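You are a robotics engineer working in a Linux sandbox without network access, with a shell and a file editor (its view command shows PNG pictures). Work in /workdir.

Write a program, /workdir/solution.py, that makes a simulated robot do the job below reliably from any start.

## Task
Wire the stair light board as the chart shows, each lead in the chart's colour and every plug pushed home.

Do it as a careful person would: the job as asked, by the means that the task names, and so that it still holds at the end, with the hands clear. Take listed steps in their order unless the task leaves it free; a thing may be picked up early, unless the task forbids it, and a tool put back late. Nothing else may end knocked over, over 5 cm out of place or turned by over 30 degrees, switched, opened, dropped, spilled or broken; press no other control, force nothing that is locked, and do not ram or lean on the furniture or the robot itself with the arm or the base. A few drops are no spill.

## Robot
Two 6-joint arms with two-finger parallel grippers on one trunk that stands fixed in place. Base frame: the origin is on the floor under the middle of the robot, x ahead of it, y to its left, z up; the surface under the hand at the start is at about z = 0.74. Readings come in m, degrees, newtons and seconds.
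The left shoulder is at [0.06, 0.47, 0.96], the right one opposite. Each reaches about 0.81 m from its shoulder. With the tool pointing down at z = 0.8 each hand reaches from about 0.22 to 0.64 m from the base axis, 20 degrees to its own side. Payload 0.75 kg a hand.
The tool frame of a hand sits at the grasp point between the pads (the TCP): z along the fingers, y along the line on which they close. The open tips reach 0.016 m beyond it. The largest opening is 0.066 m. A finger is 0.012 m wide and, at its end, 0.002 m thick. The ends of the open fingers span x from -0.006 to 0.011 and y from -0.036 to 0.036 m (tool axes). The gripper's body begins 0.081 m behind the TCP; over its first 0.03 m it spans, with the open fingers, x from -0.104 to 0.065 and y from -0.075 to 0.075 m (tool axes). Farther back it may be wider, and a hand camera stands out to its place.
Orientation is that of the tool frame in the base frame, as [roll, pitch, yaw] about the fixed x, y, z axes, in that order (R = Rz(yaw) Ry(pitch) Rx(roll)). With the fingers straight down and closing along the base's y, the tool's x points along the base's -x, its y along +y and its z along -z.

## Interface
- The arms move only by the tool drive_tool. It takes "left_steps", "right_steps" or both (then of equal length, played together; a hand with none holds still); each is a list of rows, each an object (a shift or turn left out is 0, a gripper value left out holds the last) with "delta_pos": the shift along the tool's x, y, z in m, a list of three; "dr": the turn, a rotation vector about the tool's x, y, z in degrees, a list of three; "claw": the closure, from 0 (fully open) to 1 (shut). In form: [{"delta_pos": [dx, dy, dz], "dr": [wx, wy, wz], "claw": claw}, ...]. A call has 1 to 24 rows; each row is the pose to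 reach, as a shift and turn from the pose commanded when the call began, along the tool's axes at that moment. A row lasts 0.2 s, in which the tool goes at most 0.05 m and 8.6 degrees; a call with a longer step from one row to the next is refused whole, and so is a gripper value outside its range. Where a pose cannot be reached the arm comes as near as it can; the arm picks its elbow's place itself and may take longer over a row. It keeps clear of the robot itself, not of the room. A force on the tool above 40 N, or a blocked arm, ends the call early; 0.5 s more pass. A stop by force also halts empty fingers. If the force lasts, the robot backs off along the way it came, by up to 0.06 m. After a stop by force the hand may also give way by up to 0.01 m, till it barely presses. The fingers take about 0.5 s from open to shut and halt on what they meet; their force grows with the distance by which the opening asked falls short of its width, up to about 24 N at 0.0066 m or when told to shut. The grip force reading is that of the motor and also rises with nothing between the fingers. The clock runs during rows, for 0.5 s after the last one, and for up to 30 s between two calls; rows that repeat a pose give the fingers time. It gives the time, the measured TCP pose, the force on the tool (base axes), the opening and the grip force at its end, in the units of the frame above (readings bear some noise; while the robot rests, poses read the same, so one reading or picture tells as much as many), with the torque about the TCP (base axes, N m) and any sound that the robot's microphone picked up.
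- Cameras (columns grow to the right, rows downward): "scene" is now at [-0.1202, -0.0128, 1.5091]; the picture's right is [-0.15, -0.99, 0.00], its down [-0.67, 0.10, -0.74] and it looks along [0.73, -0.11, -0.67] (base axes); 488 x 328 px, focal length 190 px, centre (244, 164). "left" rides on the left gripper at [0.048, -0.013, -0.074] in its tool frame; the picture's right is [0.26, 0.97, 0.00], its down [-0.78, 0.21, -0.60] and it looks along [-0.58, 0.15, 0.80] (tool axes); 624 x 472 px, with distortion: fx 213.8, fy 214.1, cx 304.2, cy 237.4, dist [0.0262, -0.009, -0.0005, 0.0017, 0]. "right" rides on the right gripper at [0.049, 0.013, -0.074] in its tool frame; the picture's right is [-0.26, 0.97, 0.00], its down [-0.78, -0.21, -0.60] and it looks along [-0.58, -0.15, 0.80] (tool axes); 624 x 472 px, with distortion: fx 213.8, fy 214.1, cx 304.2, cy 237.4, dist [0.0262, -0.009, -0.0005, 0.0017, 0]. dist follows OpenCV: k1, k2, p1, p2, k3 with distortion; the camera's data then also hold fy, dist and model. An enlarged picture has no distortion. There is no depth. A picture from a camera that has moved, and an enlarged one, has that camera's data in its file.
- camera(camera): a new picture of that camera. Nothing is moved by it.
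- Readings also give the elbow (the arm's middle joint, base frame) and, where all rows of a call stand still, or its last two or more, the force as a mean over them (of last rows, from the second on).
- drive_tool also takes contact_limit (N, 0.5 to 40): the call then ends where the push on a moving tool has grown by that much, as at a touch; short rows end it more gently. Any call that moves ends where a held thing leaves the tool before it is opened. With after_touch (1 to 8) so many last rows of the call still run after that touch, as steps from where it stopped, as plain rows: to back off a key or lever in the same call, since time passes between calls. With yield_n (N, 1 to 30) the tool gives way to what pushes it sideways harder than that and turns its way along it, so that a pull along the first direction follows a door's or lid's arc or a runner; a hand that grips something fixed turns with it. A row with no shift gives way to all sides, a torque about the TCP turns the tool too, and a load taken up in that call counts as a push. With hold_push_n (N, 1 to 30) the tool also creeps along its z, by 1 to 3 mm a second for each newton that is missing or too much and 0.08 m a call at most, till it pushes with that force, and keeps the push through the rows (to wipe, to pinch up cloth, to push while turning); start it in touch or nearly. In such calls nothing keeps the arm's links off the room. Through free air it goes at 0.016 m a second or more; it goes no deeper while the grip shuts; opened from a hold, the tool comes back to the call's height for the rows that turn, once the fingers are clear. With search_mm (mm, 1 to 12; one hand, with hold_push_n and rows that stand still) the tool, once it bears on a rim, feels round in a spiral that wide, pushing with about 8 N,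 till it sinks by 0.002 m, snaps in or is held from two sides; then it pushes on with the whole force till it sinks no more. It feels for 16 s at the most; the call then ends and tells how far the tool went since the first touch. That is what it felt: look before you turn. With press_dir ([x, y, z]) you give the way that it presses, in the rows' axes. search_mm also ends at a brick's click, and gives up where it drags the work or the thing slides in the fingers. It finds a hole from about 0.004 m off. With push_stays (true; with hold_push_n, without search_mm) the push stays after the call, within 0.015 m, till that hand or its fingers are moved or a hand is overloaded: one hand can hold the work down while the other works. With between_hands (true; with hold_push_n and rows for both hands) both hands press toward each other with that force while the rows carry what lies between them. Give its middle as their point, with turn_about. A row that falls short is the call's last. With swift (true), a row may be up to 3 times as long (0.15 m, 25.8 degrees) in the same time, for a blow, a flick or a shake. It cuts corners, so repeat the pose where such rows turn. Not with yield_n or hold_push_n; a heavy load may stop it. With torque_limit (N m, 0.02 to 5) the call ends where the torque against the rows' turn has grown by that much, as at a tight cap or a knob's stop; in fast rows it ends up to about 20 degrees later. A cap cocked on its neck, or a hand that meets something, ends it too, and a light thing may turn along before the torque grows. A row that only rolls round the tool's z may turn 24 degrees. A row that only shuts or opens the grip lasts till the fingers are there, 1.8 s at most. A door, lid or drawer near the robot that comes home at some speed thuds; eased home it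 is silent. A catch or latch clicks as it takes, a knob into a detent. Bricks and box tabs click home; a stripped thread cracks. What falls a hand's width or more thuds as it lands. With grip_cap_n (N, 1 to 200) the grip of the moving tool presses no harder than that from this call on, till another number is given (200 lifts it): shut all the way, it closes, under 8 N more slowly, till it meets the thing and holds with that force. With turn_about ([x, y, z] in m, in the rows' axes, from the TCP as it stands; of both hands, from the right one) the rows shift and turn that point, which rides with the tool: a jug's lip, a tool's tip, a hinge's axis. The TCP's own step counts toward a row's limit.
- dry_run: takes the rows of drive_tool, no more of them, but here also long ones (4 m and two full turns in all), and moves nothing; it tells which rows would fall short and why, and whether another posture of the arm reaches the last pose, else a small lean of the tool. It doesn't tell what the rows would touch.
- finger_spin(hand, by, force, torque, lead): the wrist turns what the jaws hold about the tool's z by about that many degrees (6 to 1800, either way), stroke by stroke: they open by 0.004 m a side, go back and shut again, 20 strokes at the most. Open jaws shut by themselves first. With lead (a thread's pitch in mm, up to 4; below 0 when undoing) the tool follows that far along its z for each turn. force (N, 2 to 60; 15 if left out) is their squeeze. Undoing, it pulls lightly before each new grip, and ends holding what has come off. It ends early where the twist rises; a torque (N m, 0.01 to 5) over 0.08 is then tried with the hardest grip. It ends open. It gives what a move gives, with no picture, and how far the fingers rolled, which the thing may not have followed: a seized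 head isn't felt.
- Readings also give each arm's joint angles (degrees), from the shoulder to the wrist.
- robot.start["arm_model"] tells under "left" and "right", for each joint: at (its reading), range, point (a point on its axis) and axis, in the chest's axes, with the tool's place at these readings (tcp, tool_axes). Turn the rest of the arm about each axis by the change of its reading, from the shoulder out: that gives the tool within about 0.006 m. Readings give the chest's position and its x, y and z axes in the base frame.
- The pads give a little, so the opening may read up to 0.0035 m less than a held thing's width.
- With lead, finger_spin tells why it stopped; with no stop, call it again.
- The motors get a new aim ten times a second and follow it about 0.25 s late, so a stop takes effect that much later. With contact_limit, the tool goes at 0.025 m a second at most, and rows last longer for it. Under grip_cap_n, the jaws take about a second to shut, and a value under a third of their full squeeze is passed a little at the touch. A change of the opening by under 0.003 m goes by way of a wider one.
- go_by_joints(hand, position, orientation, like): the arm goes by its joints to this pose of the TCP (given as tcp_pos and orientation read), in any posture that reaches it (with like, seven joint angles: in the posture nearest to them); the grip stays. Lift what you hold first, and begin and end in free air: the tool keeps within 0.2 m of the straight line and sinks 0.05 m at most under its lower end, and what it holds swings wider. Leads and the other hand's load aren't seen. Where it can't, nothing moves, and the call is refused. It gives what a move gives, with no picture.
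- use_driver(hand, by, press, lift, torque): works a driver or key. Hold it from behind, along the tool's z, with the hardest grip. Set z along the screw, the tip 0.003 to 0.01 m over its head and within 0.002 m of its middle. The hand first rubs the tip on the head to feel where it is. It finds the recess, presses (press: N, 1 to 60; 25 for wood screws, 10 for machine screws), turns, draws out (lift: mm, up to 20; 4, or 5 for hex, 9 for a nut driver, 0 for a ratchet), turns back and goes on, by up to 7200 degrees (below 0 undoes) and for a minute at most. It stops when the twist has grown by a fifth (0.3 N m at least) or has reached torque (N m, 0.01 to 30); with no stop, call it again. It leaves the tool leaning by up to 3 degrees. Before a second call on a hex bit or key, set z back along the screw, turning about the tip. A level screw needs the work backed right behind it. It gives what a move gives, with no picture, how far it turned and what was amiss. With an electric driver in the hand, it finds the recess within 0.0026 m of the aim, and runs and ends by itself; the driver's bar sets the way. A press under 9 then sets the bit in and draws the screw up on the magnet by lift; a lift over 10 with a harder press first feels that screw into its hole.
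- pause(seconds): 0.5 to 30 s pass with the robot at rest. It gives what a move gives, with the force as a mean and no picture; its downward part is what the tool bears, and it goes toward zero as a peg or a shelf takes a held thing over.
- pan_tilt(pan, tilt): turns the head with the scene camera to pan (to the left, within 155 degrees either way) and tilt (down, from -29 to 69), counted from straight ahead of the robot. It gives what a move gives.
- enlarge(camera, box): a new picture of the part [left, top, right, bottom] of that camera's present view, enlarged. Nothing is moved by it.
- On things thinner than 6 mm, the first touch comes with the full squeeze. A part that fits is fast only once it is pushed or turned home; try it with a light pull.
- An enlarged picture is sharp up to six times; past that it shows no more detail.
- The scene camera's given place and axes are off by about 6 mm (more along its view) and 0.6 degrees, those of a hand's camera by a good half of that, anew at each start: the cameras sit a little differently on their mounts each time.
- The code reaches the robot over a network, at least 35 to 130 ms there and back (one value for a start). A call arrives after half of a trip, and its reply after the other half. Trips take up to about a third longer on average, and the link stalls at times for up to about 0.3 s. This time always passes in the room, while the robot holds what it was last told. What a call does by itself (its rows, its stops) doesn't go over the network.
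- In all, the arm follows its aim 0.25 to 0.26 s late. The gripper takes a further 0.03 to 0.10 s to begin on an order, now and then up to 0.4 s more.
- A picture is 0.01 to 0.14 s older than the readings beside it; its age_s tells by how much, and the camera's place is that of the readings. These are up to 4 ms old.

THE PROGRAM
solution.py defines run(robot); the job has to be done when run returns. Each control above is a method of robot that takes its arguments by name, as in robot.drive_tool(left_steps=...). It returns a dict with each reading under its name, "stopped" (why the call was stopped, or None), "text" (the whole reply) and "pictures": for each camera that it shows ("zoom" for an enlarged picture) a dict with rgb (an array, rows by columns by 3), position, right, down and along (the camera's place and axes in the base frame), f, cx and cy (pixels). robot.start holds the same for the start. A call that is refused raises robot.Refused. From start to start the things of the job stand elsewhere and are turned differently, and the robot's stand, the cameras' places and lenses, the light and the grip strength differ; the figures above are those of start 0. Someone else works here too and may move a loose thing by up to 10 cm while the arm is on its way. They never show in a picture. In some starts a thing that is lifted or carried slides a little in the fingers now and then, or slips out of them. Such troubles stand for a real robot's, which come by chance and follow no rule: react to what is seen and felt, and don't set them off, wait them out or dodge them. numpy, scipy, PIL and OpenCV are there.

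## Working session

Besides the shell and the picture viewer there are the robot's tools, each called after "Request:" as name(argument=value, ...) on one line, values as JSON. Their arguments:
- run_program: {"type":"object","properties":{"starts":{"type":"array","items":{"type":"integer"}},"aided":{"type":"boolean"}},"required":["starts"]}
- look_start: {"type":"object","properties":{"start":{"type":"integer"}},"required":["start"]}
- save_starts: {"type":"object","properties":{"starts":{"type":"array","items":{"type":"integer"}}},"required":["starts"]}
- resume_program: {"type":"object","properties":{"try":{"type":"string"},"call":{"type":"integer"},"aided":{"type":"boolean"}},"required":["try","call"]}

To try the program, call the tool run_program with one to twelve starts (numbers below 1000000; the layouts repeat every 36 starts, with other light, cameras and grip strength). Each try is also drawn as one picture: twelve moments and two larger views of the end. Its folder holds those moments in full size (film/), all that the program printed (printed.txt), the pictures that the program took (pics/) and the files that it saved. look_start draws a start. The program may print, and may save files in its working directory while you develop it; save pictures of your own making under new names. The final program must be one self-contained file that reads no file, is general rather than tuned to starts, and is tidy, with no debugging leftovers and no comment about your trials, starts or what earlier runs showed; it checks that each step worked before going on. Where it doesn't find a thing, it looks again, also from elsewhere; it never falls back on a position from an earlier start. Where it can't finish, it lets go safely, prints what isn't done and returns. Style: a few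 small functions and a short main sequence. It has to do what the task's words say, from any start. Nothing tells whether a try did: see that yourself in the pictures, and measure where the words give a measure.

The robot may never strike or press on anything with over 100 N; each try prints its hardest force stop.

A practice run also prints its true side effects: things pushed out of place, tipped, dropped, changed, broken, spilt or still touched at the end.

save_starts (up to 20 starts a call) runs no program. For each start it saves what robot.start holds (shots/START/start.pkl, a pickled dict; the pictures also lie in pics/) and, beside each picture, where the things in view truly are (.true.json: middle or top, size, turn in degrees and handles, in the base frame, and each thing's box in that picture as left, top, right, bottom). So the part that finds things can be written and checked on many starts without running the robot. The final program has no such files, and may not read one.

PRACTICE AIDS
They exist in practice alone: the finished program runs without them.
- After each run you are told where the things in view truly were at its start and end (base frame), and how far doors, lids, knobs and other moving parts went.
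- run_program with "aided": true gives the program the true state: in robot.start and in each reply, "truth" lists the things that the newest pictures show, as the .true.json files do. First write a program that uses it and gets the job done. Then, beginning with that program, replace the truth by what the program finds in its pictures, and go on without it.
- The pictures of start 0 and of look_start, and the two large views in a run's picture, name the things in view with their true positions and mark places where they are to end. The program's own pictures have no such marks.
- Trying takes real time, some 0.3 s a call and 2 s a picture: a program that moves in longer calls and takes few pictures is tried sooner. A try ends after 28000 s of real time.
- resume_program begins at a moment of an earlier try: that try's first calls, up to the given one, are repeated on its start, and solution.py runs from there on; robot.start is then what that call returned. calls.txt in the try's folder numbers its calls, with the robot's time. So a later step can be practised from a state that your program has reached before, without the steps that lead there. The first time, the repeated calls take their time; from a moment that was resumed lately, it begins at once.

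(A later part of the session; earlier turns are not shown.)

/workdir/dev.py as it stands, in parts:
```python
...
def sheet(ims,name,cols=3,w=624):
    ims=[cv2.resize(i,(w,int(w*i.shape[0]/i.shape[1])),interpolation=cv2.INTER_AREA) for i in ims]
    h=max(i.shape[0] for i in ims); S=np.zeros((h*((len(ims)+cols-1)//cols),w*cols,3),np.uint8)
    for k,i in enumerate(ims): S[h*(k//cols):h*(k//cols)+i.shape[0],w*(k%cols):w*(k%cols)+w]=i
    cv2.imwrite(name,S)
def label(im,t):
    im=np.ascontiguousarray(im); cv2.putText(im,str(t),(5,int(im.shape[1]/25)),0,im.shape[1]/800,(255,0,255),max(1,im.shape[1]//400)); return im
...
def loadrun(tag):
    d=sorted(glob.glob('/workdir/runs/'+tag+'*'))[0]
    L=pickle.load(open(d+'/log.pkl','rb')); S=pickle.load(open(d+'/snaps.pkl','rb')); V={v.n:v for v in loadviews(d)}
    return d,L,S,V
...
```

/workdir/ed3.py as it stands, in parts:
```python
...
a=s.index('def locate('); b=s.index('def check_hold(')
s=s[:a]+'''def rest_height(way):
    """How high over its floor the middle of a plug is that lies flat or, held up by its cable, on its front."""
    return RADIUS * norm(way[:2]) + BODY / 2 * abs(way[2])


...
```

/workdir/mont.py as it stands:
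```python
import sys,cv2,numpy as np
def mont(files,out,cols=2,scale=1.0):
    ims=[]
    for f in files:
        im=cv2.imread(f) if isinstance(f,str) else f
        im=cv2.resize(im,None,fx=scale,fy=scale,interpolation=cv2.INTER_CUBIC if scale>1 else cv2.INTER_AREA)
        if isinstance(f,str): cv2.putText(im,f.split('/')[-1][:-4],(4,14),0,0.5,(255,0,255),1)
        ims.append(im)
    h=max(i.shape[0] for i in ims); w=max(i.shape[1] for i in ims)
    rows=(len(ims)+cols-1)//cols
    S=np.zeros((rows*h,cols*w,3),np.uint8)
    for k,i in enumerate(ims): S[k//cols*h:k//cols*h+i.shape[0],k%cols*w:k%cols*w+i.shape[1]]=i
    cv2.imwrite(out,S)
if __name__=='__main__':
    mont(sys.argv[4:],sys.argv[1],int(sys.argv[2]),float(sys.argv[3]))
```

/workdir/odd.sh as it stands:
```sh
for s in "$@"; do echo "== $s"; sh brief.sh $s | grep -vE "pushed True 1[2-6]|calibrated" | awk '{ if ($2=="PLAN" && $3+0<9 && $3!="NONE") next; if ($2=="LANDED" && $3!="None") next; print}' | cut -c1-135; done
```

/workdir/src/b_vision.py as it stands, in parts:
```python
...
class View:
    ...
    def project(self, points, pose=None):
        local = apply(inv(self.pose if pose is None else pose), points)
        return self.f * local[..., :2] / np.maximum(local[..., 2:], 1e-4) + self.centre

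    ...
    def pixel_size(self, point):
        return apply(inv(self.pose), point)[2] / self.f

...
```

View /workdir/v/a.png

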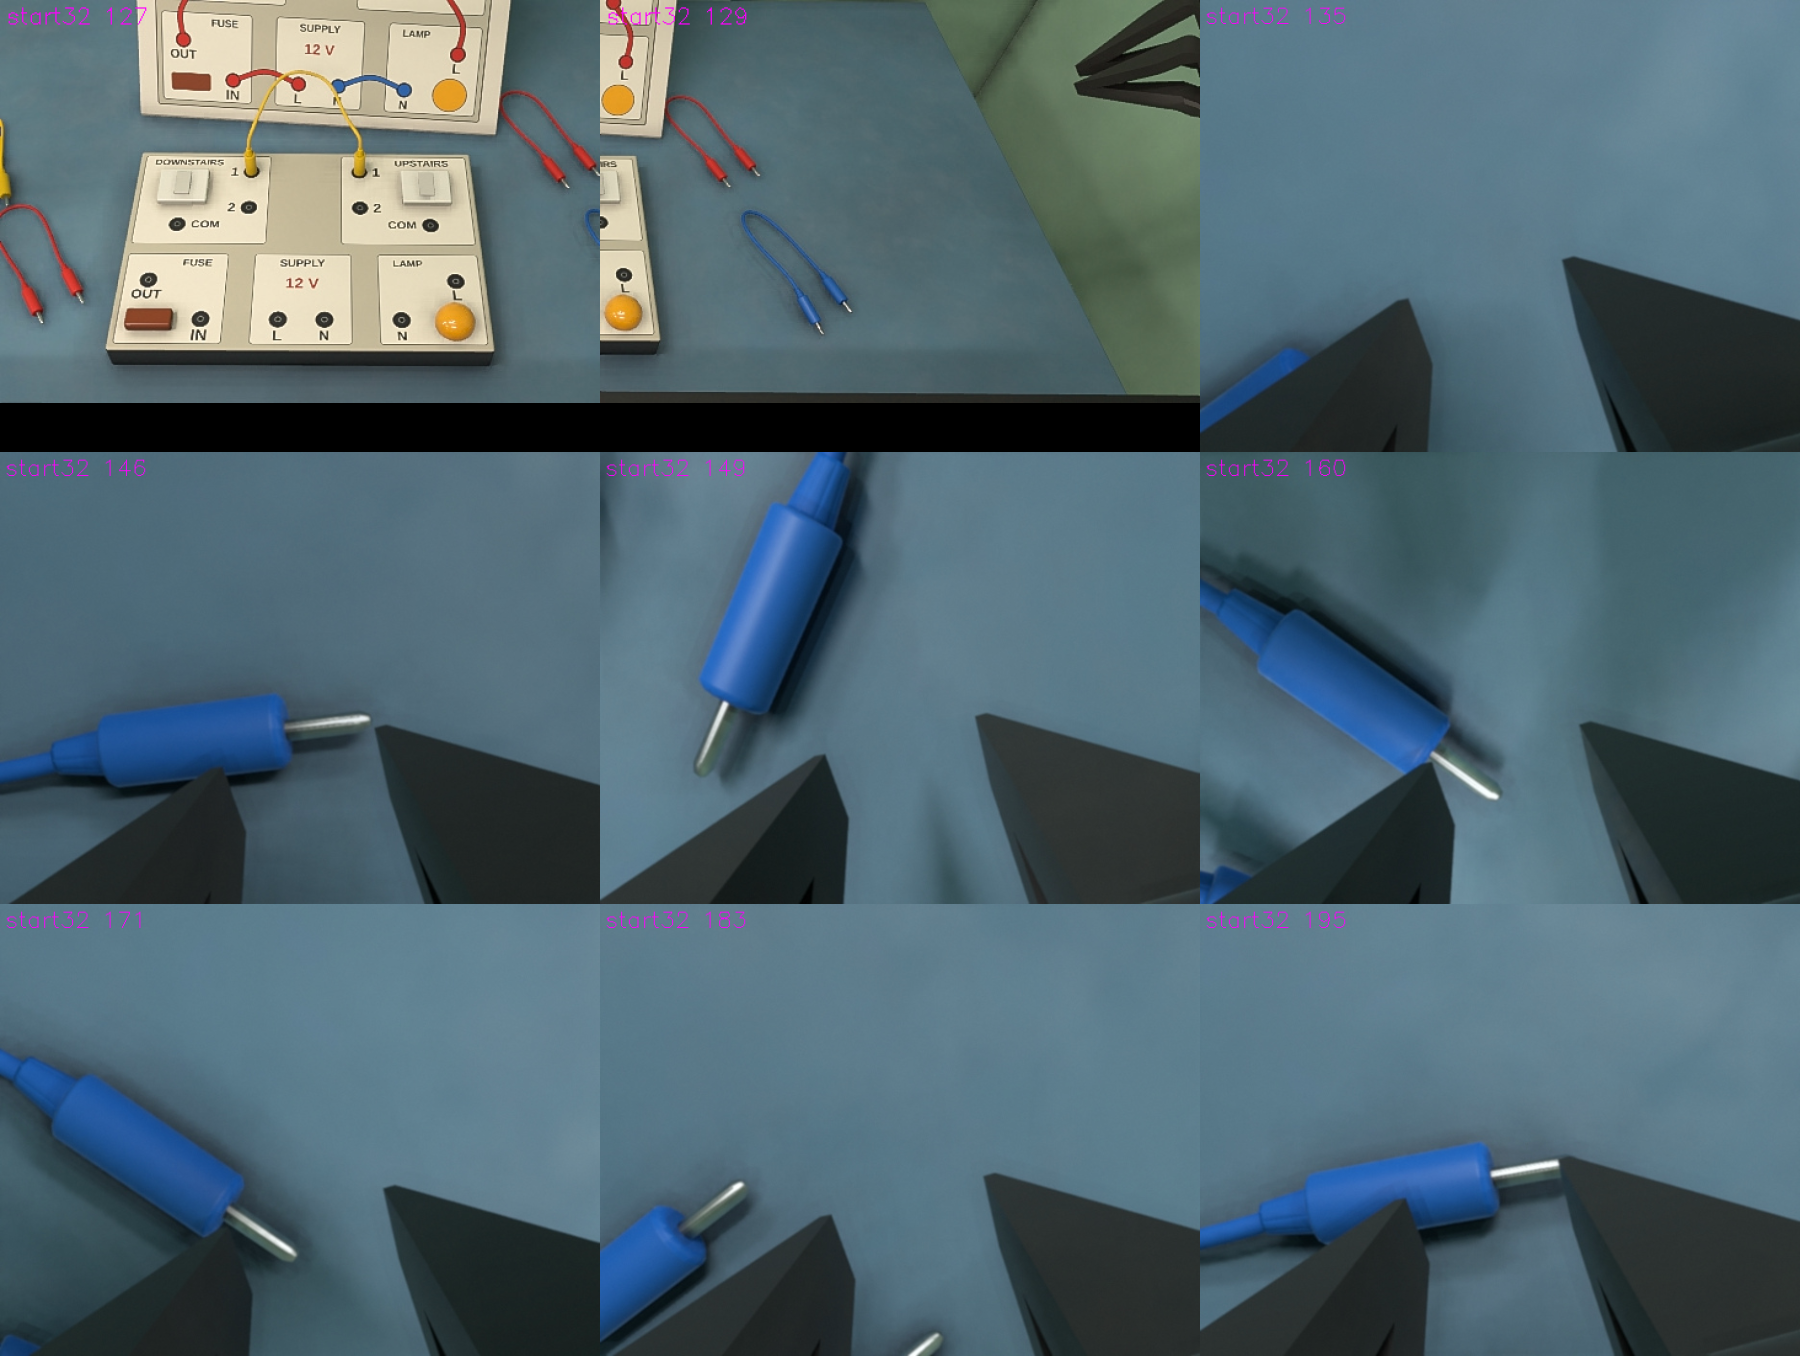

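```bash
cd /workdir && python3 - <<'E'
exec(open('dev.py').read())
d,L,S,V=loadrun('030_start32')
for n,l in enumerate(L):
    T=[t for t in l[2].get('truth') or [] if 'blue' in t['name']]
    if T and (l[0]=='enlarge') and n>30: print(n+1, l[2].get('time_s'), [(t['name'][5:],np.round(t['centre'],3).tolist(),t.get('tilt')) for t in T])
print(sorted(V))
E
```

```text
33 None [('lead', [0.371, -0.295, 0.744], None), ('plug', [0.292, -0.33, 0.746], 90)]
35 None [('lead', [0.371, -0.295, 0.744], None), ('plug', [0.292, -0.33, 0.746], 90)]
37 None [('lead', [0.371, -0.295, 0.744], None), ('plug', [0.292, -0.33, 0.746], 90)]
39 None [('lead', [0.371, -0.295, 0.744], None), ('plug', [0.292, -0.33, 0.746], 90)]
41 None [('lead', [0.371, -0.295, 0.744], None), ('plug', [0.292, -0.33, 0.746], 90)]
42 None [('lead', [0.371, -0.295, 0.744], None), ('plug', [0.292, -0.33, 0.746], 90)]
45 None [('lead', [0.371, -0.295, 0.744], None)]
46 None [('lead', [0.371, -0.295, 0.744], None)]
47 None [('lead', [0.371, -0.295, 0.744], None), ('plug', [0.292, -0.33, 0.746], 90)]
48 None [('lead', [0.371, -0.295, 0.744], None)]
49 None [('lead', [0.371, -0.295, 0.744], None)]
50 None [('lead', [0.371, -0.295, 0.744], None)]
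51 None [('lead', [0.371, -0.295, 0.744], None), ('plug', [0.292, -0.33, 0.746], 90)]
55 None [('lead', [0.371, -0.295, 0.744], None), ('plug', [0.292, -0.33, 0.746], 90)]
67 None [('lead', [0.33, -0.455, 0.753], None), ('plug', [0.386, -0.389, 0.749], 73)]
75 None [('lead', [0.411, -0.331, 0.753], None), ('plug', [0.327, -0.313, 0.749], 73)]
83 None [('lead', [0.419, -0.38, 0.753], None), ('plug', [0.358, -0.319, 0.749], 73)]
86 None [('lead', [0.366, -0.289, 0.753], None)]
87 None [('lead', [0.363, -0.289, 0.753], None), ('plug', [0.29, -0.334, 0.749], 73)]
88 None [('lead', [0.361, -0.288, 0.753], None)]
89 None [('lead', [0.328, -0.283, 0.753], None)]
90 None [('lead', [0.325, -0.283, 0.753], None)]
91 None [('lead', [0.322, -0.284, 0.753], None), ('plug', [0.279, -0.358, 0.749], 73)]
94 None [('lead', [0.249, -0.387, 0.753], None), ('plug', [0.327, -0.424, 0.749], 73)]
103 None [('lead', [0.415, -0.396, 0.753], None), ('plug', [0.366, -0.325, 0.749], 73)]
115 None [('lead', [0.254, -0.336, 0.753], None), ('plug', [0.296, -0.41, 0.749], 73)]
124 None [('lead', [0.408, -0.413, 0.753], None), ('plug', [0.375, -0.333, 0.749], 73)]
127 None [('lead', [0.392, -0.306, 0.753], None)]
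128 None [('lead', [0.39, -0.304, 0.753], None), ('plug', [0.306, -0.321, 0.749], 73)]
129 None [('lead', [0.388, -0.302, 0.753], None)]
130 None [('lead', [0.346, -0.284, 0.753], None)]
131 None [('lead', [0.344, -0.283, 0.753], None)]
132 None [('lead', [0.341, -0.283, 0.753], None), ('plug', [0.283, -0.347, 0.749], 73)]
135 None [('lead', [0.412, -0.405, 0.753], None), ('plug', [0.371, -0.329, 0.749], 73)]
138 None [('lead', [0.404, -0.319, 0.753], None)]
139 None [('lead', [0.402, -0.317, 0.753], None), ('plug', [0.316, -0.316, 0.749], 73)]
140 None [('lead', [0.401, -0.315, 0.753], None)]
141 None [('lead', [0.366, -0.289, 0.753], None)]
142 None [('lead', [0.363, -0.288, 0.753], None)]
143 None [('lead', [0.361, -0.287, 0.753], None), ('plug', [0.289, -0.335, 0.749], 73)]
146 None [('lead', [0.379, -0.443, 0.753], None), ('plug', [0.387, -0.357, 0.749], 73)]
149 None [('lead', [0.348, -0.284, 0.753], None), ('plug', [0.285, -0.343, 0.749], 73)]
152 None [('lead', [0.255, -0.332, 0.753], None)]
153 None [('lead', [0.254, -0.334, 0.753], None), ('plug', [0.296, -0.41, 0.749], 73)]
154 None [('lead', [0.253, -0.337, 0.753], None)]
155 None [('lead', [0.248, -0.381, 0.753], None)]
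156 None [('lead', [0.248, -0.384, 0.753], None)]
157 None [('lead', [0.249, -0.387, 0.753], None), ('plug', [0.327, -0.424, 0.749], 73)]
160 None [('lead', [0.415, -0.343, 0.753], None), ('plug', [0.334, -0.314, 0.749], 73)]
163 None [('lead', [0.357, -0.287, 0.753], None)]
164 None [('lead', [0.355, -0.286, 0.753], None), ('plug', [0.287, -0.339, 0.749], 73)]
165 None [('lead', [0.351, -0.285, 0.753], None)]
166 None [('lead', [0.31, -0.286, 0.753], None)]
167 None [('lead', [0.307, -0.287, 0.753], None)]
168 None [('lead', [0.305, -0.287, 0.753], None), ('plug', [0.278, -0.369, 0.749], 73)]
171 None [('lead', [0.377, -0.444, 0.753], None), ('plug', [0.388, -0.358, 0.749], 73)]
174 None [('lead', [0.42, -0.371, 0.753], None)]
175 None [('lead', [0.42, -0.368, 0.753], None), ('plug', [0.351, -0.317, 0.749], 73)]
176 None [('lead', [0.42, -0.366, 0.753], None)]
177 None [('lead', [0.408, -0.326, 0.753], None)]
178 None [('lead', [0.407, -0.325, 0.753], None)]
179 None [('lead', [0.405, -0.322, 0.753], None), ('plug', [0.319, -0.316, 0.749], 73)]
183 None [('lead', [0.371, -0.446, 0.753], None), ('plug', [0.388, -0.361, 0.749], 73)]
186 None [('lead', [0.419, -0.358, 0.753], None)]
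187 None [('lead', [0.419, -0.355, 0.753], None), ('plug', [0.343, -0.314, 0.749], 73)]
188 None [('lead', [0.418, -0.353, 0.753], None)]
189 None [('lead', [0.399, -0.313, 0.753], None)]
190 None [('lead', [0.397, -0.311, 0.753], None)]
191 None [('lead', [0.395, -0.309, 0.753], None), ('plug', [0.31, -0.319, 0.749], 73)]
195 None [('lead', [0.343, -0.455, 0.753], None), ('plug', [0.388, -0.381, 0.749], 73)]
198 None [('lead', [0.417, -0.348, 0.753], None)]
199 None [('lead', [0.417, -0.345, 0.753], None), ('plug', [0.337, -0.314, 0.749], 73)]
200 None [('lead', [0.416, -0.343, 0.753], None)]
201 None [('lead', [0.391, -0.305, 0.753], None)]
202 None [('lead', [0.389, -0.303, 0.753], None)]
203 None [('lead', [0.387, -0.302, 0.753], None), ('plug', [0.304, -0.323, 0.749], 73)]
206 None [('lead', [0.39, -0.434, 0.753], None), ('plug', [0.384, -0.347, 0.749], 73)]
209 None [('lead', [0.411, -0.331, 0.753], None)]
210 None [('lead', [0.41, -0.329, 0.753], None), ('plug', [0.325, -0.314, 0.749], 73)]
211 None [('lead', [0.409, -0.326, 0.753], None)]
212 None [('lead', [0.374, -0.293, 0.753], None)]
213 None [('lead', [0.372, -0.292, 0.753], None)]
214 None [('lead', [0.368, -0.29, 0.753], None), ('plug', [0.293, -0.331, 0.749], 73)]
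[5, 7, 9, 11, 13, 15, 17, 19, 21, 23, 25, 27, 29, 31, 33, 35, 37, 39, 41, 42, 45, 46, 47, 48, 49, 50, 51, 55, 67, 75, 83, 86, 87, 88, 89, 90, 91, 94, 103, 115, 124, 127, 128, 129, 130, 131, 132, 135, 138, 139, 140, 141, 142, 143, 146, 149, 152, 153, 154, 155, 156, 157, 160, 163, 164, 165, 166, 167, 168, 171, 174, 175, 176, 177, 178, 179, 183, 186, 187, 188, 189, 190, 191, 195, 198, 199, 200, 201, 202, 203, 206, 209, 210, 211, 212, 213, 214]
```

```bash
cd /workdir && python3 - <<'E'
exec(open('dev.py').read())
d,L,S,V=loadrun('030_start32')
ims=[]
for n in (48,51,55,88,91,129,132,140,143,154,157,179):
    v=V[n]; c=np.array([0.335,-0.35,0.745]); p=v.project(c); r=0.13/v.pixel_size(c)
    M=np.array([[300/r,0,300-p[0]*300/r],[0,300/r,220-p[1]*300/r]])
    ims.append(label(cv2.warpAffine(v.rgb[:,:,::-1],M,(600,440),flags=cv2.INTER_CUBIC),n))
sheet(ims,'v/a.png',4,450)
E
sed -n 1,14p runs/030_start32/notes.txt | cut -c1-200; ls runs/030_start32 runs/030_start32/film
```

```text
[42] calibrated 19 0.35945526976281233 [0.372  0.0223 0.7749] -90.03337301036474 {'left': (array([-0.05,  0.22,  0.11,  0.75,  0.23, -0.93]), array([ 0.2, -0.3,  0.2])), 'right': (array([ 0.11,  0.23,
[48] board 0.99 0.0 
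[51] snap 12 loose 0 standing 0 home t 68.5
[51] PLAN 2.1 right [ 0.289 -0.261  0.746] th70 g0 (0.3) -> upstairs 1 b55 sw0 (1.5) L[-42.  34.]
[55] locate [-2.1  0.4 -1.4] [-0.93  0.36 -0.02] 0.93 TRUE d[-5. -1. -1.] z0.746 tilt 88/89
[60] at grasp [ 2.4 -0.7  0.9]
[61] gripped 0.0106 [ 4.6 -0.  13.9] th 70 piv [ 3.2 -2.5]
[64] hang ([[array([  55.,    1., -188.])]], 'mate side', np.float64(-42.8), 'trail', np.float64(73.0))
[67] held [ 3.2  0.3 13.6] th 70 piv [ 1.8 -2.7] [0.85, 0.28, 0.83] TRUE d[-2. -1. -2.] z0.814 tilt 16/15
[67] socket [ 1.  -0.1 -1.2] 1.0 tip [-1.2  1.  12.3]
[68] over [0.7 1.4 3.8] [-0.7 -0.7 -0. ]
[69] set in [ 0.8  1.1 -2.1] TRUE d[-3. -1. -3.] z0.800 tilt 15/14
[70] set in [ 0.7  0.6 -2.6] TRUE d[-3. -2. -2.] z0.799 tilt 15/14
[74] vaulted -1.7
runs/030_start32:
calls.txt
film
film.png
log.pkl
notes.txt
pics
printed.txt
snaps.pkl
solution.py
views.pkl
wall.pkl

runs/030_start32/film:
00_0s.png
01_13s.png
02_38s.png
03_55s.png
04_73s.png
05_111s.png
06_158s.png
07_191s.png
08_225s.png
09_273s.png
10_351s.png
11_424s.png
```

View /workdir/v/a.png

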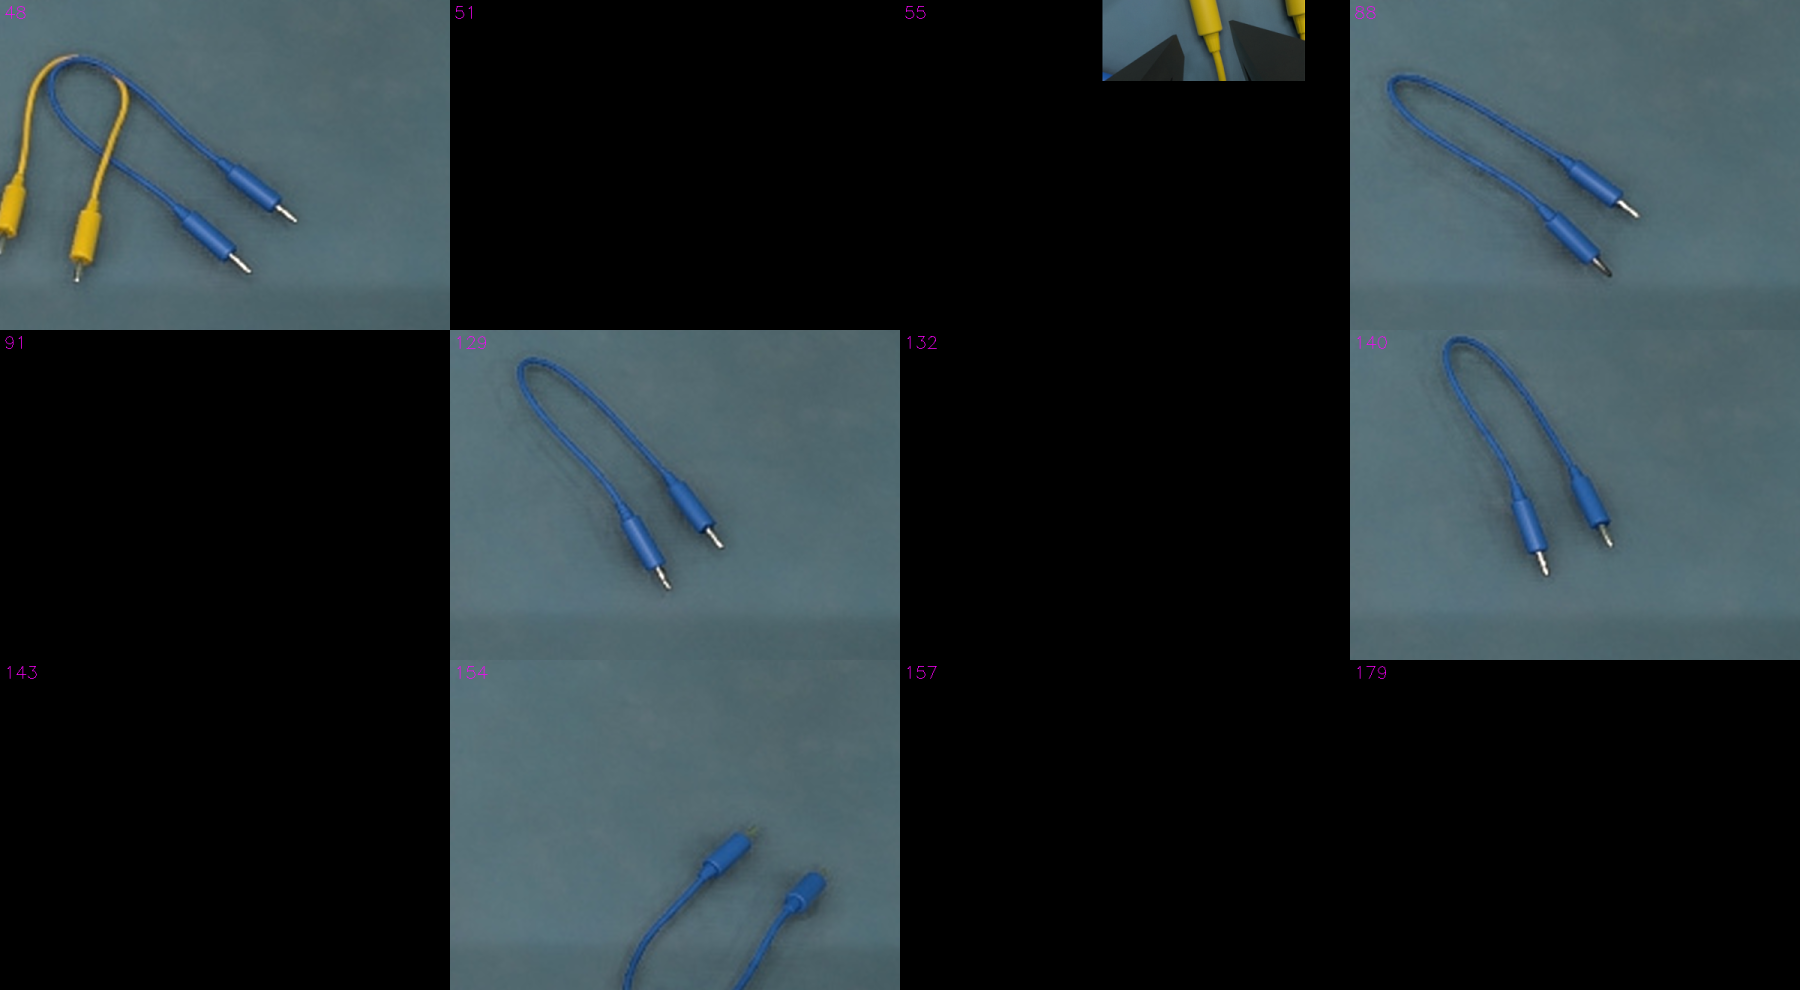

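```bash
cd /workdir && cat brief.sh; sh odd.sh 030_start13 030_start15 030_start21 030_start23
```

```text
grep -E "PLAN|LANDED|TROUBLE|STOPPED|FETCH|LAY AGAIN|PRESS|PUT DOWN|DRAW CLEAR|pushed|MOVED|calibrated|HEARD (thud|pop)" runs/$1/notes.txt | sed 's/array(//g; s/np.float64//g; s/; the commanded.*//' | cut -c1-150
== 030_start13
[346] LAY AGAIN 2.1 left [ 0.384 -0.005  0.789] th35 g90 (0.2) -> supply L b35 sw15 (1.9) L[-114.  -20.]
[369] STOPPED stopped in row 1 (left hand): the force on the tool passed its limit at 40 N (the readings are from after the stop)
[369] HEARD pop
[381] pushed False 2.7
[395] pushed False 0.8
[407] pushed False 2.0
[419] pushed False 2.7
[421] TROUBLE the red plug did not go into supply L
[422] PUT DOWN 5.9 left [0.458 0.113 0.78 ] th70 g0 (0.7)
[436] PLAN 10.4 left [0.424 0.266 0.746] th70 g0 (0.4) -> fuse IN b50 sw30 (9.5) L[-210.  -95.]
[481] PLAN 12.6 left [0.373 0.186 0.746] th80 g8 (1.7) -> supply L b35 sw-60 (6.8)
== 030_start15
[174] TROUBLE the blue plug is not where it was seen
== 030_start21
[234] pushed False 1.2
[246] pushed False 1.8
[269] pushed False 12.8
[281] PRESS 0.2 right [ 0.403 -0.218  0.792] th45 g90 (0.2)
[284] TROUBLE the blue plug was not made out in its socket
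[292] PRESS 0.3 right [ 0.403 -0.218  0.792] th40 g90 (0.3)
[358] pushed False 1.9
[372] pushed False 1.7
[386] pushed False 2.0
[389] TROUBLE the blue plug did not go into supply N
[392] PUT DOWN 6.3 right [ 0.451 -0.136  0.783] th70 g0 (0.6)
[490] TROUBLE the red plug is not where it was seen
[498] LAY AGAIN 4.5 left [ 0.398 -0.101  0.792] th40 g90 (0.2) -> supply L b40 sw15 (4.3) L[-119.  -26.]
[520] STOPPED stopped in row 1 (left hand): the arm was blocked
[521] STOPPED stopped in row 5 (left hand): the force on the tool passed its limit at 40 N (the readings are from after the stop)
[522] STOPPED stopped in row 6 (left hand): the force on the tool passed its limit at 40 N (the readings are from after the stop)
[522] HEARD pop
[534] pushed False 1.5
[545] pushed False 0.9
[568] pushed False -2.4
[573] TROUBLE the plug does not come out
[574] PUT DOWN 5.7 left [0.47  0.023 0.783] th90 g8 (1.1)
[588] PLAN 9.4 left [0.459 0.012 0.783] th80 g8 (2.0) -> fuse IN b55 sw0 (6.7) L[-17.  -3.]
[831] TROUBLE the red plug is not where it was seen
== 030_start23
[235] TROUBLE the blue plug did not go into supply N
[238] PUT DOWN 5.3 left [0.308 0.053 0.781] th80 g0 (0.1)
[519] PLAN 32.7 right [ 0.529 -0.289  0.746] th110 g0 (1.2) -> upstairs COM b55 sw0 (3.2) L[19. -9.]
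[519] FETCH 1.2 right [ 0.529 -0.289  0.746] th110 g0 (1.2)
[525] PUT DOWN 2.5 right [ 0.42  -0.331  0.746] th110 g0 (0.7)
```

```bash
cd /workdir && sh odd.sh 030_start24 030_start30 030_start18 030_start28 030_start34; grep -h standing runs/030_*/notes.txt | grep gap | awk '{for(i=1;i<=NF;i++) if($i=="gap") print $(i+1)}' | sort -n | uniq -c | tr '\n' ';'
```

```text
== 030_start24
[248] LAY AGAIN 2.4 left [0.397 0.014 0.79 ] th35 g90 (0.3) -> fuse IN b35 sw0 (2.1) L[  4. -30.]
[269] HEARD pop
[270] STOPPED stopped in row 1 (left hand): the force on the tool passed its limit at 40 N (the readings are from after the stop)
[285] pushed False 2.0
[305] pushed False 1.6
[533] TROUBLE the red plug has slipped in the fingers
[536] PUT DOWN 16.7 left [0.53  0.036 0.781] th60 g0 (2.8)
[551] PLAN 17.2 left [0.467 0.053 0.781] th70 g8 (9.5) -> downstairs COM b35 sw30 (2.5)
[555] TROUBLE the fingers cannot get at the red plug
[563] LAY AGAIN 4.0 left [0.441 0.068 0.79 ] th30 g90 (0.2) -> fuse OUT b35 sw15 (3.7) L[-250.   12.]
[585] STOPPED stopped in row 1 (left hand): the force on the tool passed its limit at 40 N (the readings are from after the stop)
[585] HEARD pop
[597] pushed False 1.0
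== 030_start30
[168] LAY AGAIN 4.0 right [ 0.483 -0.129  0.79 ] th30 g90 (0.2) -> downstairs 2 b30 sw15 (3.8) L[-91. -66.]
[191] HEARD pop
[195] STOPPED stopped in row 21 (right hand): the force on the tool passed its limit at 40 N (the readings are from after the stop)
[195] TROUBLE stopped in row 21 (right hand): the force on the tool passed its limit at 40 N (the readings are from after the stop)
[196] PUT DOWN 5.5 right [ 0.347 -0.094  0.781] th70 g0 (0.5)
[488] DRAW CLEAR
[589] pushed False 1.0
[592] TROUBLE the red plug did not go into downstairs COM
[595] PUT DOWN 7.9 left [0.294 0.177 0.746] th90 g0 (0.5)
[608] LAY AGAIN 3.7 left [0.406 0.084 0.79 ] th50 g90 (0.2) -> fuse OUT b45 sw15 (3.4) L[-253.    7.]
[622] HEARD pop
== 030_start18
[305] DRAW CLEAR
== 030_start28
== 030_start34
      1 -0.8;      2 -0.4;      5 -0.2;     15 -0.1;     16 -0.0;     20 0.0;     35 0.1;     19 0.2;      3 0.3;      5 0.4;      1 2.0;      1 2.2;      1 2.3;      1 3.5;
```

```bash
cd /workdir && cat seg.py; python3 seg.py 030_start13 336-421
```

```text
import sys,re,glob
d=glob.glob('/workdir/runs/'+sys.argv[1]+'*')[0]
for r in sys.argv[2:]:
    a,b=map(int,r.split('-')); print('--',r)
    for l in open(d+'/notes.txt'):
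        m=re.match(r'\[(\d+)\]',l)
        if m and a<=int(m[1])<=b: print(l.rstrip().replace('array(','').replace('np.float64','')[:190])
-- 336-421
[338] standing [ 0.5 -0.3] 0.75 0.89 gap 0.0 TRUE d[-7.  3. -1.] z0.788 tilt 0/1
[343] board 0.84 0.0
[346] snap 5 loose 7 standing 7 home t 576.5
[346] LANDED ([ -37.2, -126.1,  -28.1]), (49.7), (-124.0))
[346] LAY AGAIN 2.1 left [ 0.384 -0.005  0.789] th35 g90 (0.2) -> supply L b35 sw15 (1.9) L[-114.  -20.]
[349] standing [0.4 0.6] 0.73 0.97 gap -0.0 TRUE d[-8.  2. -1.] z0.788 tilt 0/1
[354] at grasp [0.2 0.  0.1]
[355] gripped 0.0105 [ 3.7  0.  14.5] th 35 piv [ 3.9 -1.3]
[356] pull 2 [-0.2  0.4  0.2] [2.7, -4.2, -5.7]
[357] pull 5 [-0.1  0.7  0.1] [7.3, -10.9, -7.0]
[358] pull 8 [-0.   0.9  0.4] [5.5, -8.6, -9.2]
[359] pull 11 [-0.2  0.6  0.7] [5.2, -6.8, -12.9]
[360] pull 14 [-0.2  0.8  1.1] [7.1, -9.3, -13.6]
[361] pull 17 [0.1 1.  1.9] [5.2, -9.0, -14.6]
[362] pull 20 [0.1 0.9 2.3] [5.2, -8.2, -14.7]
[363] pull 23 [0.3 1.  2.3] [7.4, -10.0, -17.4]
[364] pull 26 [0.2 0.6 3.6] [5.0, -6.1, -24.7]
[365] pull 29 [0.7 0.2 4.2] [8.1, -10.2, -26.5]
[366] pull 32 [ 0.6 -0.1  4.9] [7.1, -9.6, -28.6]
[367] pull 35 [ 2.2 -1.9  7.9] [6.2, -8.2, -27.2]
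[368] pull 38 [ 2.7 -2.5  9.7] [7.7, -11.7, -30.5]
[369] STOPPED stopped in row 1 (left hand): the force on the tool passed its limit at 40 N (the readings are from after the stop); the commanded pose is now the measured one
[369] HEARD pop
[369] pull 41 [ 7.5 -8.  17.3] [1.5, -2.4, -0.6]
[371] hang ([[[  46.,    3., -194.])]], 'mate side', (0.0), 'trail', (101.0))
[374] held [ 5.5  0.  14.5] th 36 piv [5.  0.2] [0.9, 0.88, 0.88] TRUE d[-7.  2. -3.] z0.814 tilt 10/1
[374] socket [ 0.4  0.3 -0. ] 0.95 tip [-1.5  0.2 10.5]
[375] over [ 0.1 -0.8  3.1] [-0.7  0.7 -0. ]
[376] set in [ 1.2 -0.8 -2.2] TRUE d[-8.  2. -4.] z0.802 tilt 10/1
[377] set in [ 0.9 -0.9 -2.4] TRUE d[-8.  2. -4.] z0.802 tilt 10/1
[378] set in [ 0.7 -0.9 -2.4] TRUE d[-8.  2. -4.] z0.802 tilt 9/0
[378] stood [ 0.7 -0.9 -2.4] 0.0
[379] push 1 [ 1.  -0.5 32.3] 1.7 [3.3, -7.5, 2.5] TRUE d[-8.  2. -3.] z0.802 tilt 9/0
[380] push 4 [ 1.  -0.4 32.1] 1.9 [3.4, -4.7, 7.2] TRUE d[-8.  2. -3.] z0.802 tilt 9/0
[381] held [ 5.2  0.3 15.8] th 35 piv [ 5.8 -0.8] [0.7, 0.66, 0.68, 0.66, 0.55, 0.55, 0.75] TRUE d[-6.  1. -5.] z0.802 tilt 9/1
[381] pushed False 2.7
[382] pull 2 [-1.  -1.4 10.6] [1.8, -1.1, -6.0]
[383] pull 5 [ 0.1 -3.  25.8] [-1.0, 0.1, -6.5]
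[386] held [ 5.2  0.1 14.7] th 38 piv [ 5.  -0.4] [0.91, 0.89, 0.89] TRUE d[-7.  2. -3.] z0.816 tilt 10/3
[386] socket [-0.3  0.2 -0. ] 1.0 tip [-1.8 -0.3 12.6]
[389] over [ 0.4 -0.4  4.3] [-0.7  0.7 -0. ]
[390] set in [-0.6  1.4 -0.9] TRUE d[-7.  2. -3.] z0.803 tilt 10/3
[391] set in [ 0.3  0.4 -1.6] TRUE d[-7.  2. -3.] z0.802 tilt 10/3
[392] set in [ 1.  -1.  -2.1] TRUE d[-7.  2. -4.] z0.802 tilt 9/2
[392] stood [ 1.  -1.  -2.1] 2.0
[393] push 1 [-2.1  1.4 33.2] 0.7 [5.9, -10.1, -5.6] TRUE d[-6.  2. -2.] z0.802 tilt 8/1
[394] push 4 [-3.2  0.8 32.9] 1.1 [-3.2, 5.9, 3.7] TRUE d[-7.  2. -2.] z0.802 tilt 8/1
[395] held [ 5.3  0.  14.3] th 38 piv [ 4.7 -0.2] [0.93, 0.91, 0.91] TRUE d[-8.  2. -2.] z0.802 tilt 8/2
[395] pushed False 0.8
[396] pull 2 [-0.8 -2.8 11.1] [2.5, -5.6, -5.6]
[397] pull 5 [-0.1 -4.3 28.2] [1.5, -3.3, -6.3]
[400] held [ 5.3  0.  14.2] th 38 piv [ 4.7 -0.1] [0.91, 0.89, 0.89] TRUE d[-7.  2. -2.] z0.813 tilt 10/3
[400] socket [ 0.4 -0.1 -0.1] 0.97 tip [-0.8  0.1 10.2]
[401] over [ 1.4 -0.6  2.5] [-0.7  0.7 -0. ]
[402] set in [ 1.8 -0.9 -2. ] TRUE d[-8.  2. -2.] z0.801 tilt 10/3
[403] set in [ 1.8 -1.5 -2.4] TRUE d[-8.  2. -3.] z0.801 tilt 10/3
[404] set in [ 1.7 -1.9 -4. ] TRUE d[-8.  2. -2.] z0.799 tilt 8/3
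[404] stood [ 1.7 -1.9 -4. ] 3.0
[405] push 1 [ 1.5 -0.6 32.3] 1.4 [7.0, -10.4, -4.4] TRUE d[-7.  3. -2.] z0.801 tilt 5/1
[406] push 4 [ 0.5 -0.7 31.8] 1.9 [2.2, -1.6, 2.0] TRUE d[-8.  2. -2.] z0.801 tilt 5/1
[407] held [ 5.1  0.  14.5] th 36 piv [ 4.8 -0.2] [0.93, 0.91, 0.91] TRUE d[-8.  2. -3.] z0.801 tilt 5/2
[407] pushed False 2.0
[408] pull 2 [ 0.9 -2.4 11.9] [2.9, -4.6, -7.0]
[409] pull 5 [ 1.6 -3.2 26.1] [2.4, -0.9, -5.2]
[412] held [ 5.   0.  14.7] th 36 piv [ 4.9 -0.4] [0.88, 0.86, 0.86] TRUE d[-7.  2. -3.] z0.814 tilt 7/1
[412] socket [-0.3 -0.1 -0. ] 0.97 tip [-1.   0.4 10.7]
[413] over [1.2 0.1 2.6] [-0.7  0.7 -0. ]
[414] set in [ 1.6 -0.7 -1.8] TRUE d[-7.  2. -3.] z0.802 tilt 7/1
[415] set in [ 1.8 -1.3 -2.4] TRUE d[-7.  2. -3.] z0.801 tilt 7/0
[416] set in [ 1.7 -1.3 -2.6] TRUE d[-7.  2. -3.] z0.801 tilt 6/0
[416] stood [ 1.7 -1.3 -2.6] 0.0
[417] push 1 [ 2.  -1.  31.5] 2.4 [4.8, -7.0, 3.5] TRUE d[-7.  2. -3.] z0.801 tilt 6/0
[418] push 4 [ 1.8 -1.2 31.2] 2.7 [6.0, -6.9, 1.2] TRUE d[-7.  2. -3.] z0.801 tilt 5/1
[419] held [ 5.1  0.  14.6] th 35 piv [ 4.9 -0.2] [0.93, 0.91, 0.91] TRUE d[-7.  2. -3.] z0.801 tilt 5/2
[419] pushed False 2.7
[420] pull 2 [-1.4 -2.7 11.9] [2.7, -5.7, -5.8]
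[421] pull 5 [ 0.5 -3.8 29. ] [3.9, -5.8, -4.2]
[421] TROUBLE the red plug did not go into supply L
```

```bash
cd /workdir && cat t40.py; python3 t40.py 030 | cut -c1-200; cat heldset.py | head -30
```

```text
import re,glob,sys,numpy as np
num=lambda s:[float(x) for x in re.findall(r'-?\d+\.?\d*',s)]
rows=[]
for d in sorted(sum((glob.glob('runs/'+t+'*') for t in sys.argv[1:]),[])):
    cur=None
    for l in open(d+'/notes.txt'):
        m=re.match(r'\[(\d+)\] (.*)',l)
        if not m: continue
        n,t=m[1],m[2]
        if t.startswith('PLAN'): plan=t
        if t.startswith('at grasp'): ag=num(t)
        if t.startswith('gripped'): g=num(t); cur=dict(tag=d[5:]+':'+n,ag=ag,g=g,plan=plan,held=[],stood=[],res=[],first=False); rows.append(cur)
        if not cur: continue
        if t.startswith('hang'): cur['first']=True
        if t.startswith('held'): v=num(t.split('TRUE')[0]); cur['held'].append(v[:6]+[max(v[6:])])
        if t.startswith('stood'): cur['stood'].append(num(t))
        if t.startswith('pushed'): cur['res'].append(t[7:])
        if t.startswith('TROUBLE'): cur['res'].append('T:'+t[8:40])
        if t.startswith('snap'): cur=None
ok=0;tot=0
for r in rows:
    if not r['held']: continue
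    h=r['held'][0]; good=len(r['stood'])==1 and len(r['res'])==1 and r['res'][0].startswith('True'); tot+=1; ok+=good; r['good']=good
    sock=re.search(r'-> (.*?) \(',r['plan'])
    if not good: print(r['tag'][1:],'1st' if r['first'] else '2nd',sock and sock[1],'ag',r['ag'][2],'g th%.0f %.1f'%(r['g'][4],r['g'][6]),'h y%.1f th%.0f %.1f %.1f s%.2f'%(h[1],h[3],h[4],h[5],h[6]),[s[3] for s in r['stood']],r['res'])
print(ok,tot)
R=[r for r in rows if r['held']]
for name,f in (('piv',lambda r:r['held'][0][5]),('gpiv',lambda r:r['g'][6]),('dpiv',lambda r:r['held'][0][5]-r['g'][6]),('ag',lambda r:r['ag'][2]),('share',lambda r:r['held'][0][6]),('th',lambda r:r['g'][4])):
    x=np.array([f(r) for r in R]); g=np.array([r['good'] for r in R]); o=np.argsort(x)
    print(name,[('%.1f'%x[p].mean(),'%.2f'%g[p].mean()) for p in np.array_split(o,6)])
30_start13:355 1st supply L b55 sw15 ag 0.1 g th35 -1.3 h y0.0 th36 5.0 0.2 s0.90 [0.0, 2.0, 3.0, 0.0] ['False 2.7', 'False 0.8', 'False 2.0', 'False 2.7', 'T:the red plug did not go into sup']
30_start15:280 2nd upstairs 2 b35 sw-30 ag 0.6 g th70 -2.0 h y0.5 th69 4.7 -2.2 s0.95 [5.0, 5.0] ['True 15.8']
30_start15:470 2nd downstairs COM b55 sw-45 ag 0.7 g th80 -0.5 h y-0.1 th80 5.4 2.3 s0.84 [25.0, 34.0, 37.0, 1.0] ['True 14.0']
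30_start21:211 1st lamp N b55 sw0 ag 2.0 g th80 0.2 h y-1.4 th81 5.0 -1.3 s0.89 [7.0, 7.0, 12.0] ['False 1.2', 'False 1.8', 'False 12.8']
30_start21:323 2nd supply N b35 sw-15 ag 0.9 g th80 -1.4 h y-1.5 th80 6.2 -2.4 s0.89 [10.0, 1.0, 1.0, 2.0] ['False 1.9', 'False 1.7', 'False 2.0', 'T:the blue plug did not go into su']
30_start21:508 1st fuse IN b55 sw-30 ag -1.0 g th40 -0.4 h y-0.6 th40 4.7 1.2 s0.83 [1.0, 6.0, 1.0] ['False 1.5', 'False 0.9', 'False -2.4', 'T:the plug does not come out']
30_start21:732 2nd lamp L b55 sw0 ag 1.0 g th80 0.5 h y-1.2 th80 4.1 -0.9 s0.89 [28.0, 7.0] ['True 14.6']
30_start23:176 2nd supply N b55 sw-30 ag -0.6 g th80 -0.1 h y0.3 th68 5.4 -1.1 s0.76 [16.0, 16.0, 16.0, 16.0] ['T:the blue plug did not go into su']
30_start24:256 1st fuse IN b55 sw0 ag 1.0 g th35 1.3 h y0.2 th36 7.5 2.7 s0.88 [2.0, 1.0, 2.0] ['False 2.0', 'False 1.6', 'True 15.4']
30_start24:512 2nd downstairs COM b55 sw-30 ag 2.2 g th70 1.8 h y-0.4 th81 6.0 3.8 s0.77 [34.0] ['T:the red plug has slipped in the ']
30_start24:571 1st downstairs COM b35 sw30 ag 1.2 g th30 0.6 h y0.2 th31 6.8 2.1 s0.89 [4.0, 1.0] ['False 1.0', 'True 15.1']
30_start30:380 1st supply L b55 sw15 ag -0.0 g th70 -1.7 h y0.1 th70 5.1 -3.4 s0.79 [15.0, 8.0, 5.0] ['True 14.2']
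30_start30:532 2nd downstairs COM b55 sw-30 ag -0.6 g th80 -0.3 h y0.2 th68 6.6 -2.2 s0.76 [16.0, 15.0, 16.0, 10.0] ['False 1.0', 'T:the red plug did not go into dow']
30_start30:699 1st upstairs COM b50 sw0 ag 0.9 g th79 -1.1 h y-0.6 th81 1.7 -1.3 s0.93 [35.0, 1.0] ['True 15.0']
30_start34:140 1st upstairs 2 b55 sw15 ag 0.1 g th80 -1.2 h y0.9 th81 6.3 -0.8 s0.89 [28.0, 1.0] ['True 15.2']
30_start34:536 2nd downstairs COM b55 sw-45 ag 1.1 g th80 1.4 h y0.5 th71 4.9 0.6 s0.77 [8.0, 6.0] ['True 14.1']
106 122
piv [('-3.3', '0.95'), ('-2.3', '0.86'), ('-1.9', '1.00'), ('-1.3', '0.90'), ('-0.7', '0.85'), ('0.9', '0.65')]
gpiv [('-2.5', '1.00'), ('-1.7', '0.90'), ('-1.2', '0.80'), ('-0.7', '0.95'), ('0.1', '0.70'), ('1.2', '0.85')]
dpiv [('-1.6', '0.81'), ('-1.1', '0.90'), ('-0.8', '0.95'), ('-0.6', '1.00'), ('-0.2', '0.90'), ('0.7', '0.65')]
ag [('-0.8', '0.86'), ('-0.2', '1.00'), ('0.2', '0.85'), ('0.5', '1.00'), ('0.8', '0.80'), ('1.4', '0.70')]
share [('0.7', '0.81'), ('0.8', '0.86'), ('0.9', '0.65'), ('0.9', '0.95'), ('1.0', '0.95'), ('1.0', '1.00')]
th [('58.8', '0.81'), ('70.0', '0.95'), ('70.0', '0.90'), ('77.5', '0.65'), ('81.0', '0.90'), ('93.5', '1.00')]
exec(open('/workdir/dev.py').read())
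import re
def heldset(tag):
    d,L,S,V=loadrun(tag); st,sc=state(S); N=open(d+'/notes.txt').read(); out=[]
    B=[t for l in L for t in l[2].get('truth') or [] if 'board' in t['name']]; B=B[0] if B else dict(centre=[0.466,0.036]); gauge=sc.board[:3,3]-[*B['centre'][:2],BOARD_Z]
    for m in re.finditer(r'\[(\d+)\] held \[(.*?)\] th (\S+)',N):
        n=int(m[1]); v=V[n]; h,T=tool_of(st,L,v); pad=apply(T,PAD)
        t=min([t for t in L[n-1][2]['truth'] if 'plug' in t['name']],key=lambda t:norm(t['centre']+gauge-pad))
        ths=np.radians(np.arange(10,120,.5)); ways=np.c_[np.sin(ths),0*ths,np.cos(ths)]; tilt=np.degrees(np.arccos(-(ways@T[:3,:3].T)[:,2])); k=tilt.argmin()
        cands=[ths[:k+1][np.abs(tilt[:k+1]-t['tilt']).argmin()],ths[k:][np.abs(tilt[k:]-t['tilt']).argmin()]]
        out.append(dict(n=n,v=v,T=T,hand=h,colour=t['name'].split()[0],c=apply(inv(T),t['centre']+gauge),cands=np.degrees(cands),tilt=t['tilt'],est=float(m[3]),mid=np.array(m[2].split(),float)/1000,yaw=t['yaw'],cam=st['arms'][h]['camera']@st['arms'][h]['mount']))
    return out
if __name__=='__main__':
    for r in heldset('017'): print(r['n'],r['hand'],r['cands'].round(),r['est'],r['tilt'],r['yaw'],(r['c']*1000).round(1),r['mid']*1000)
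```

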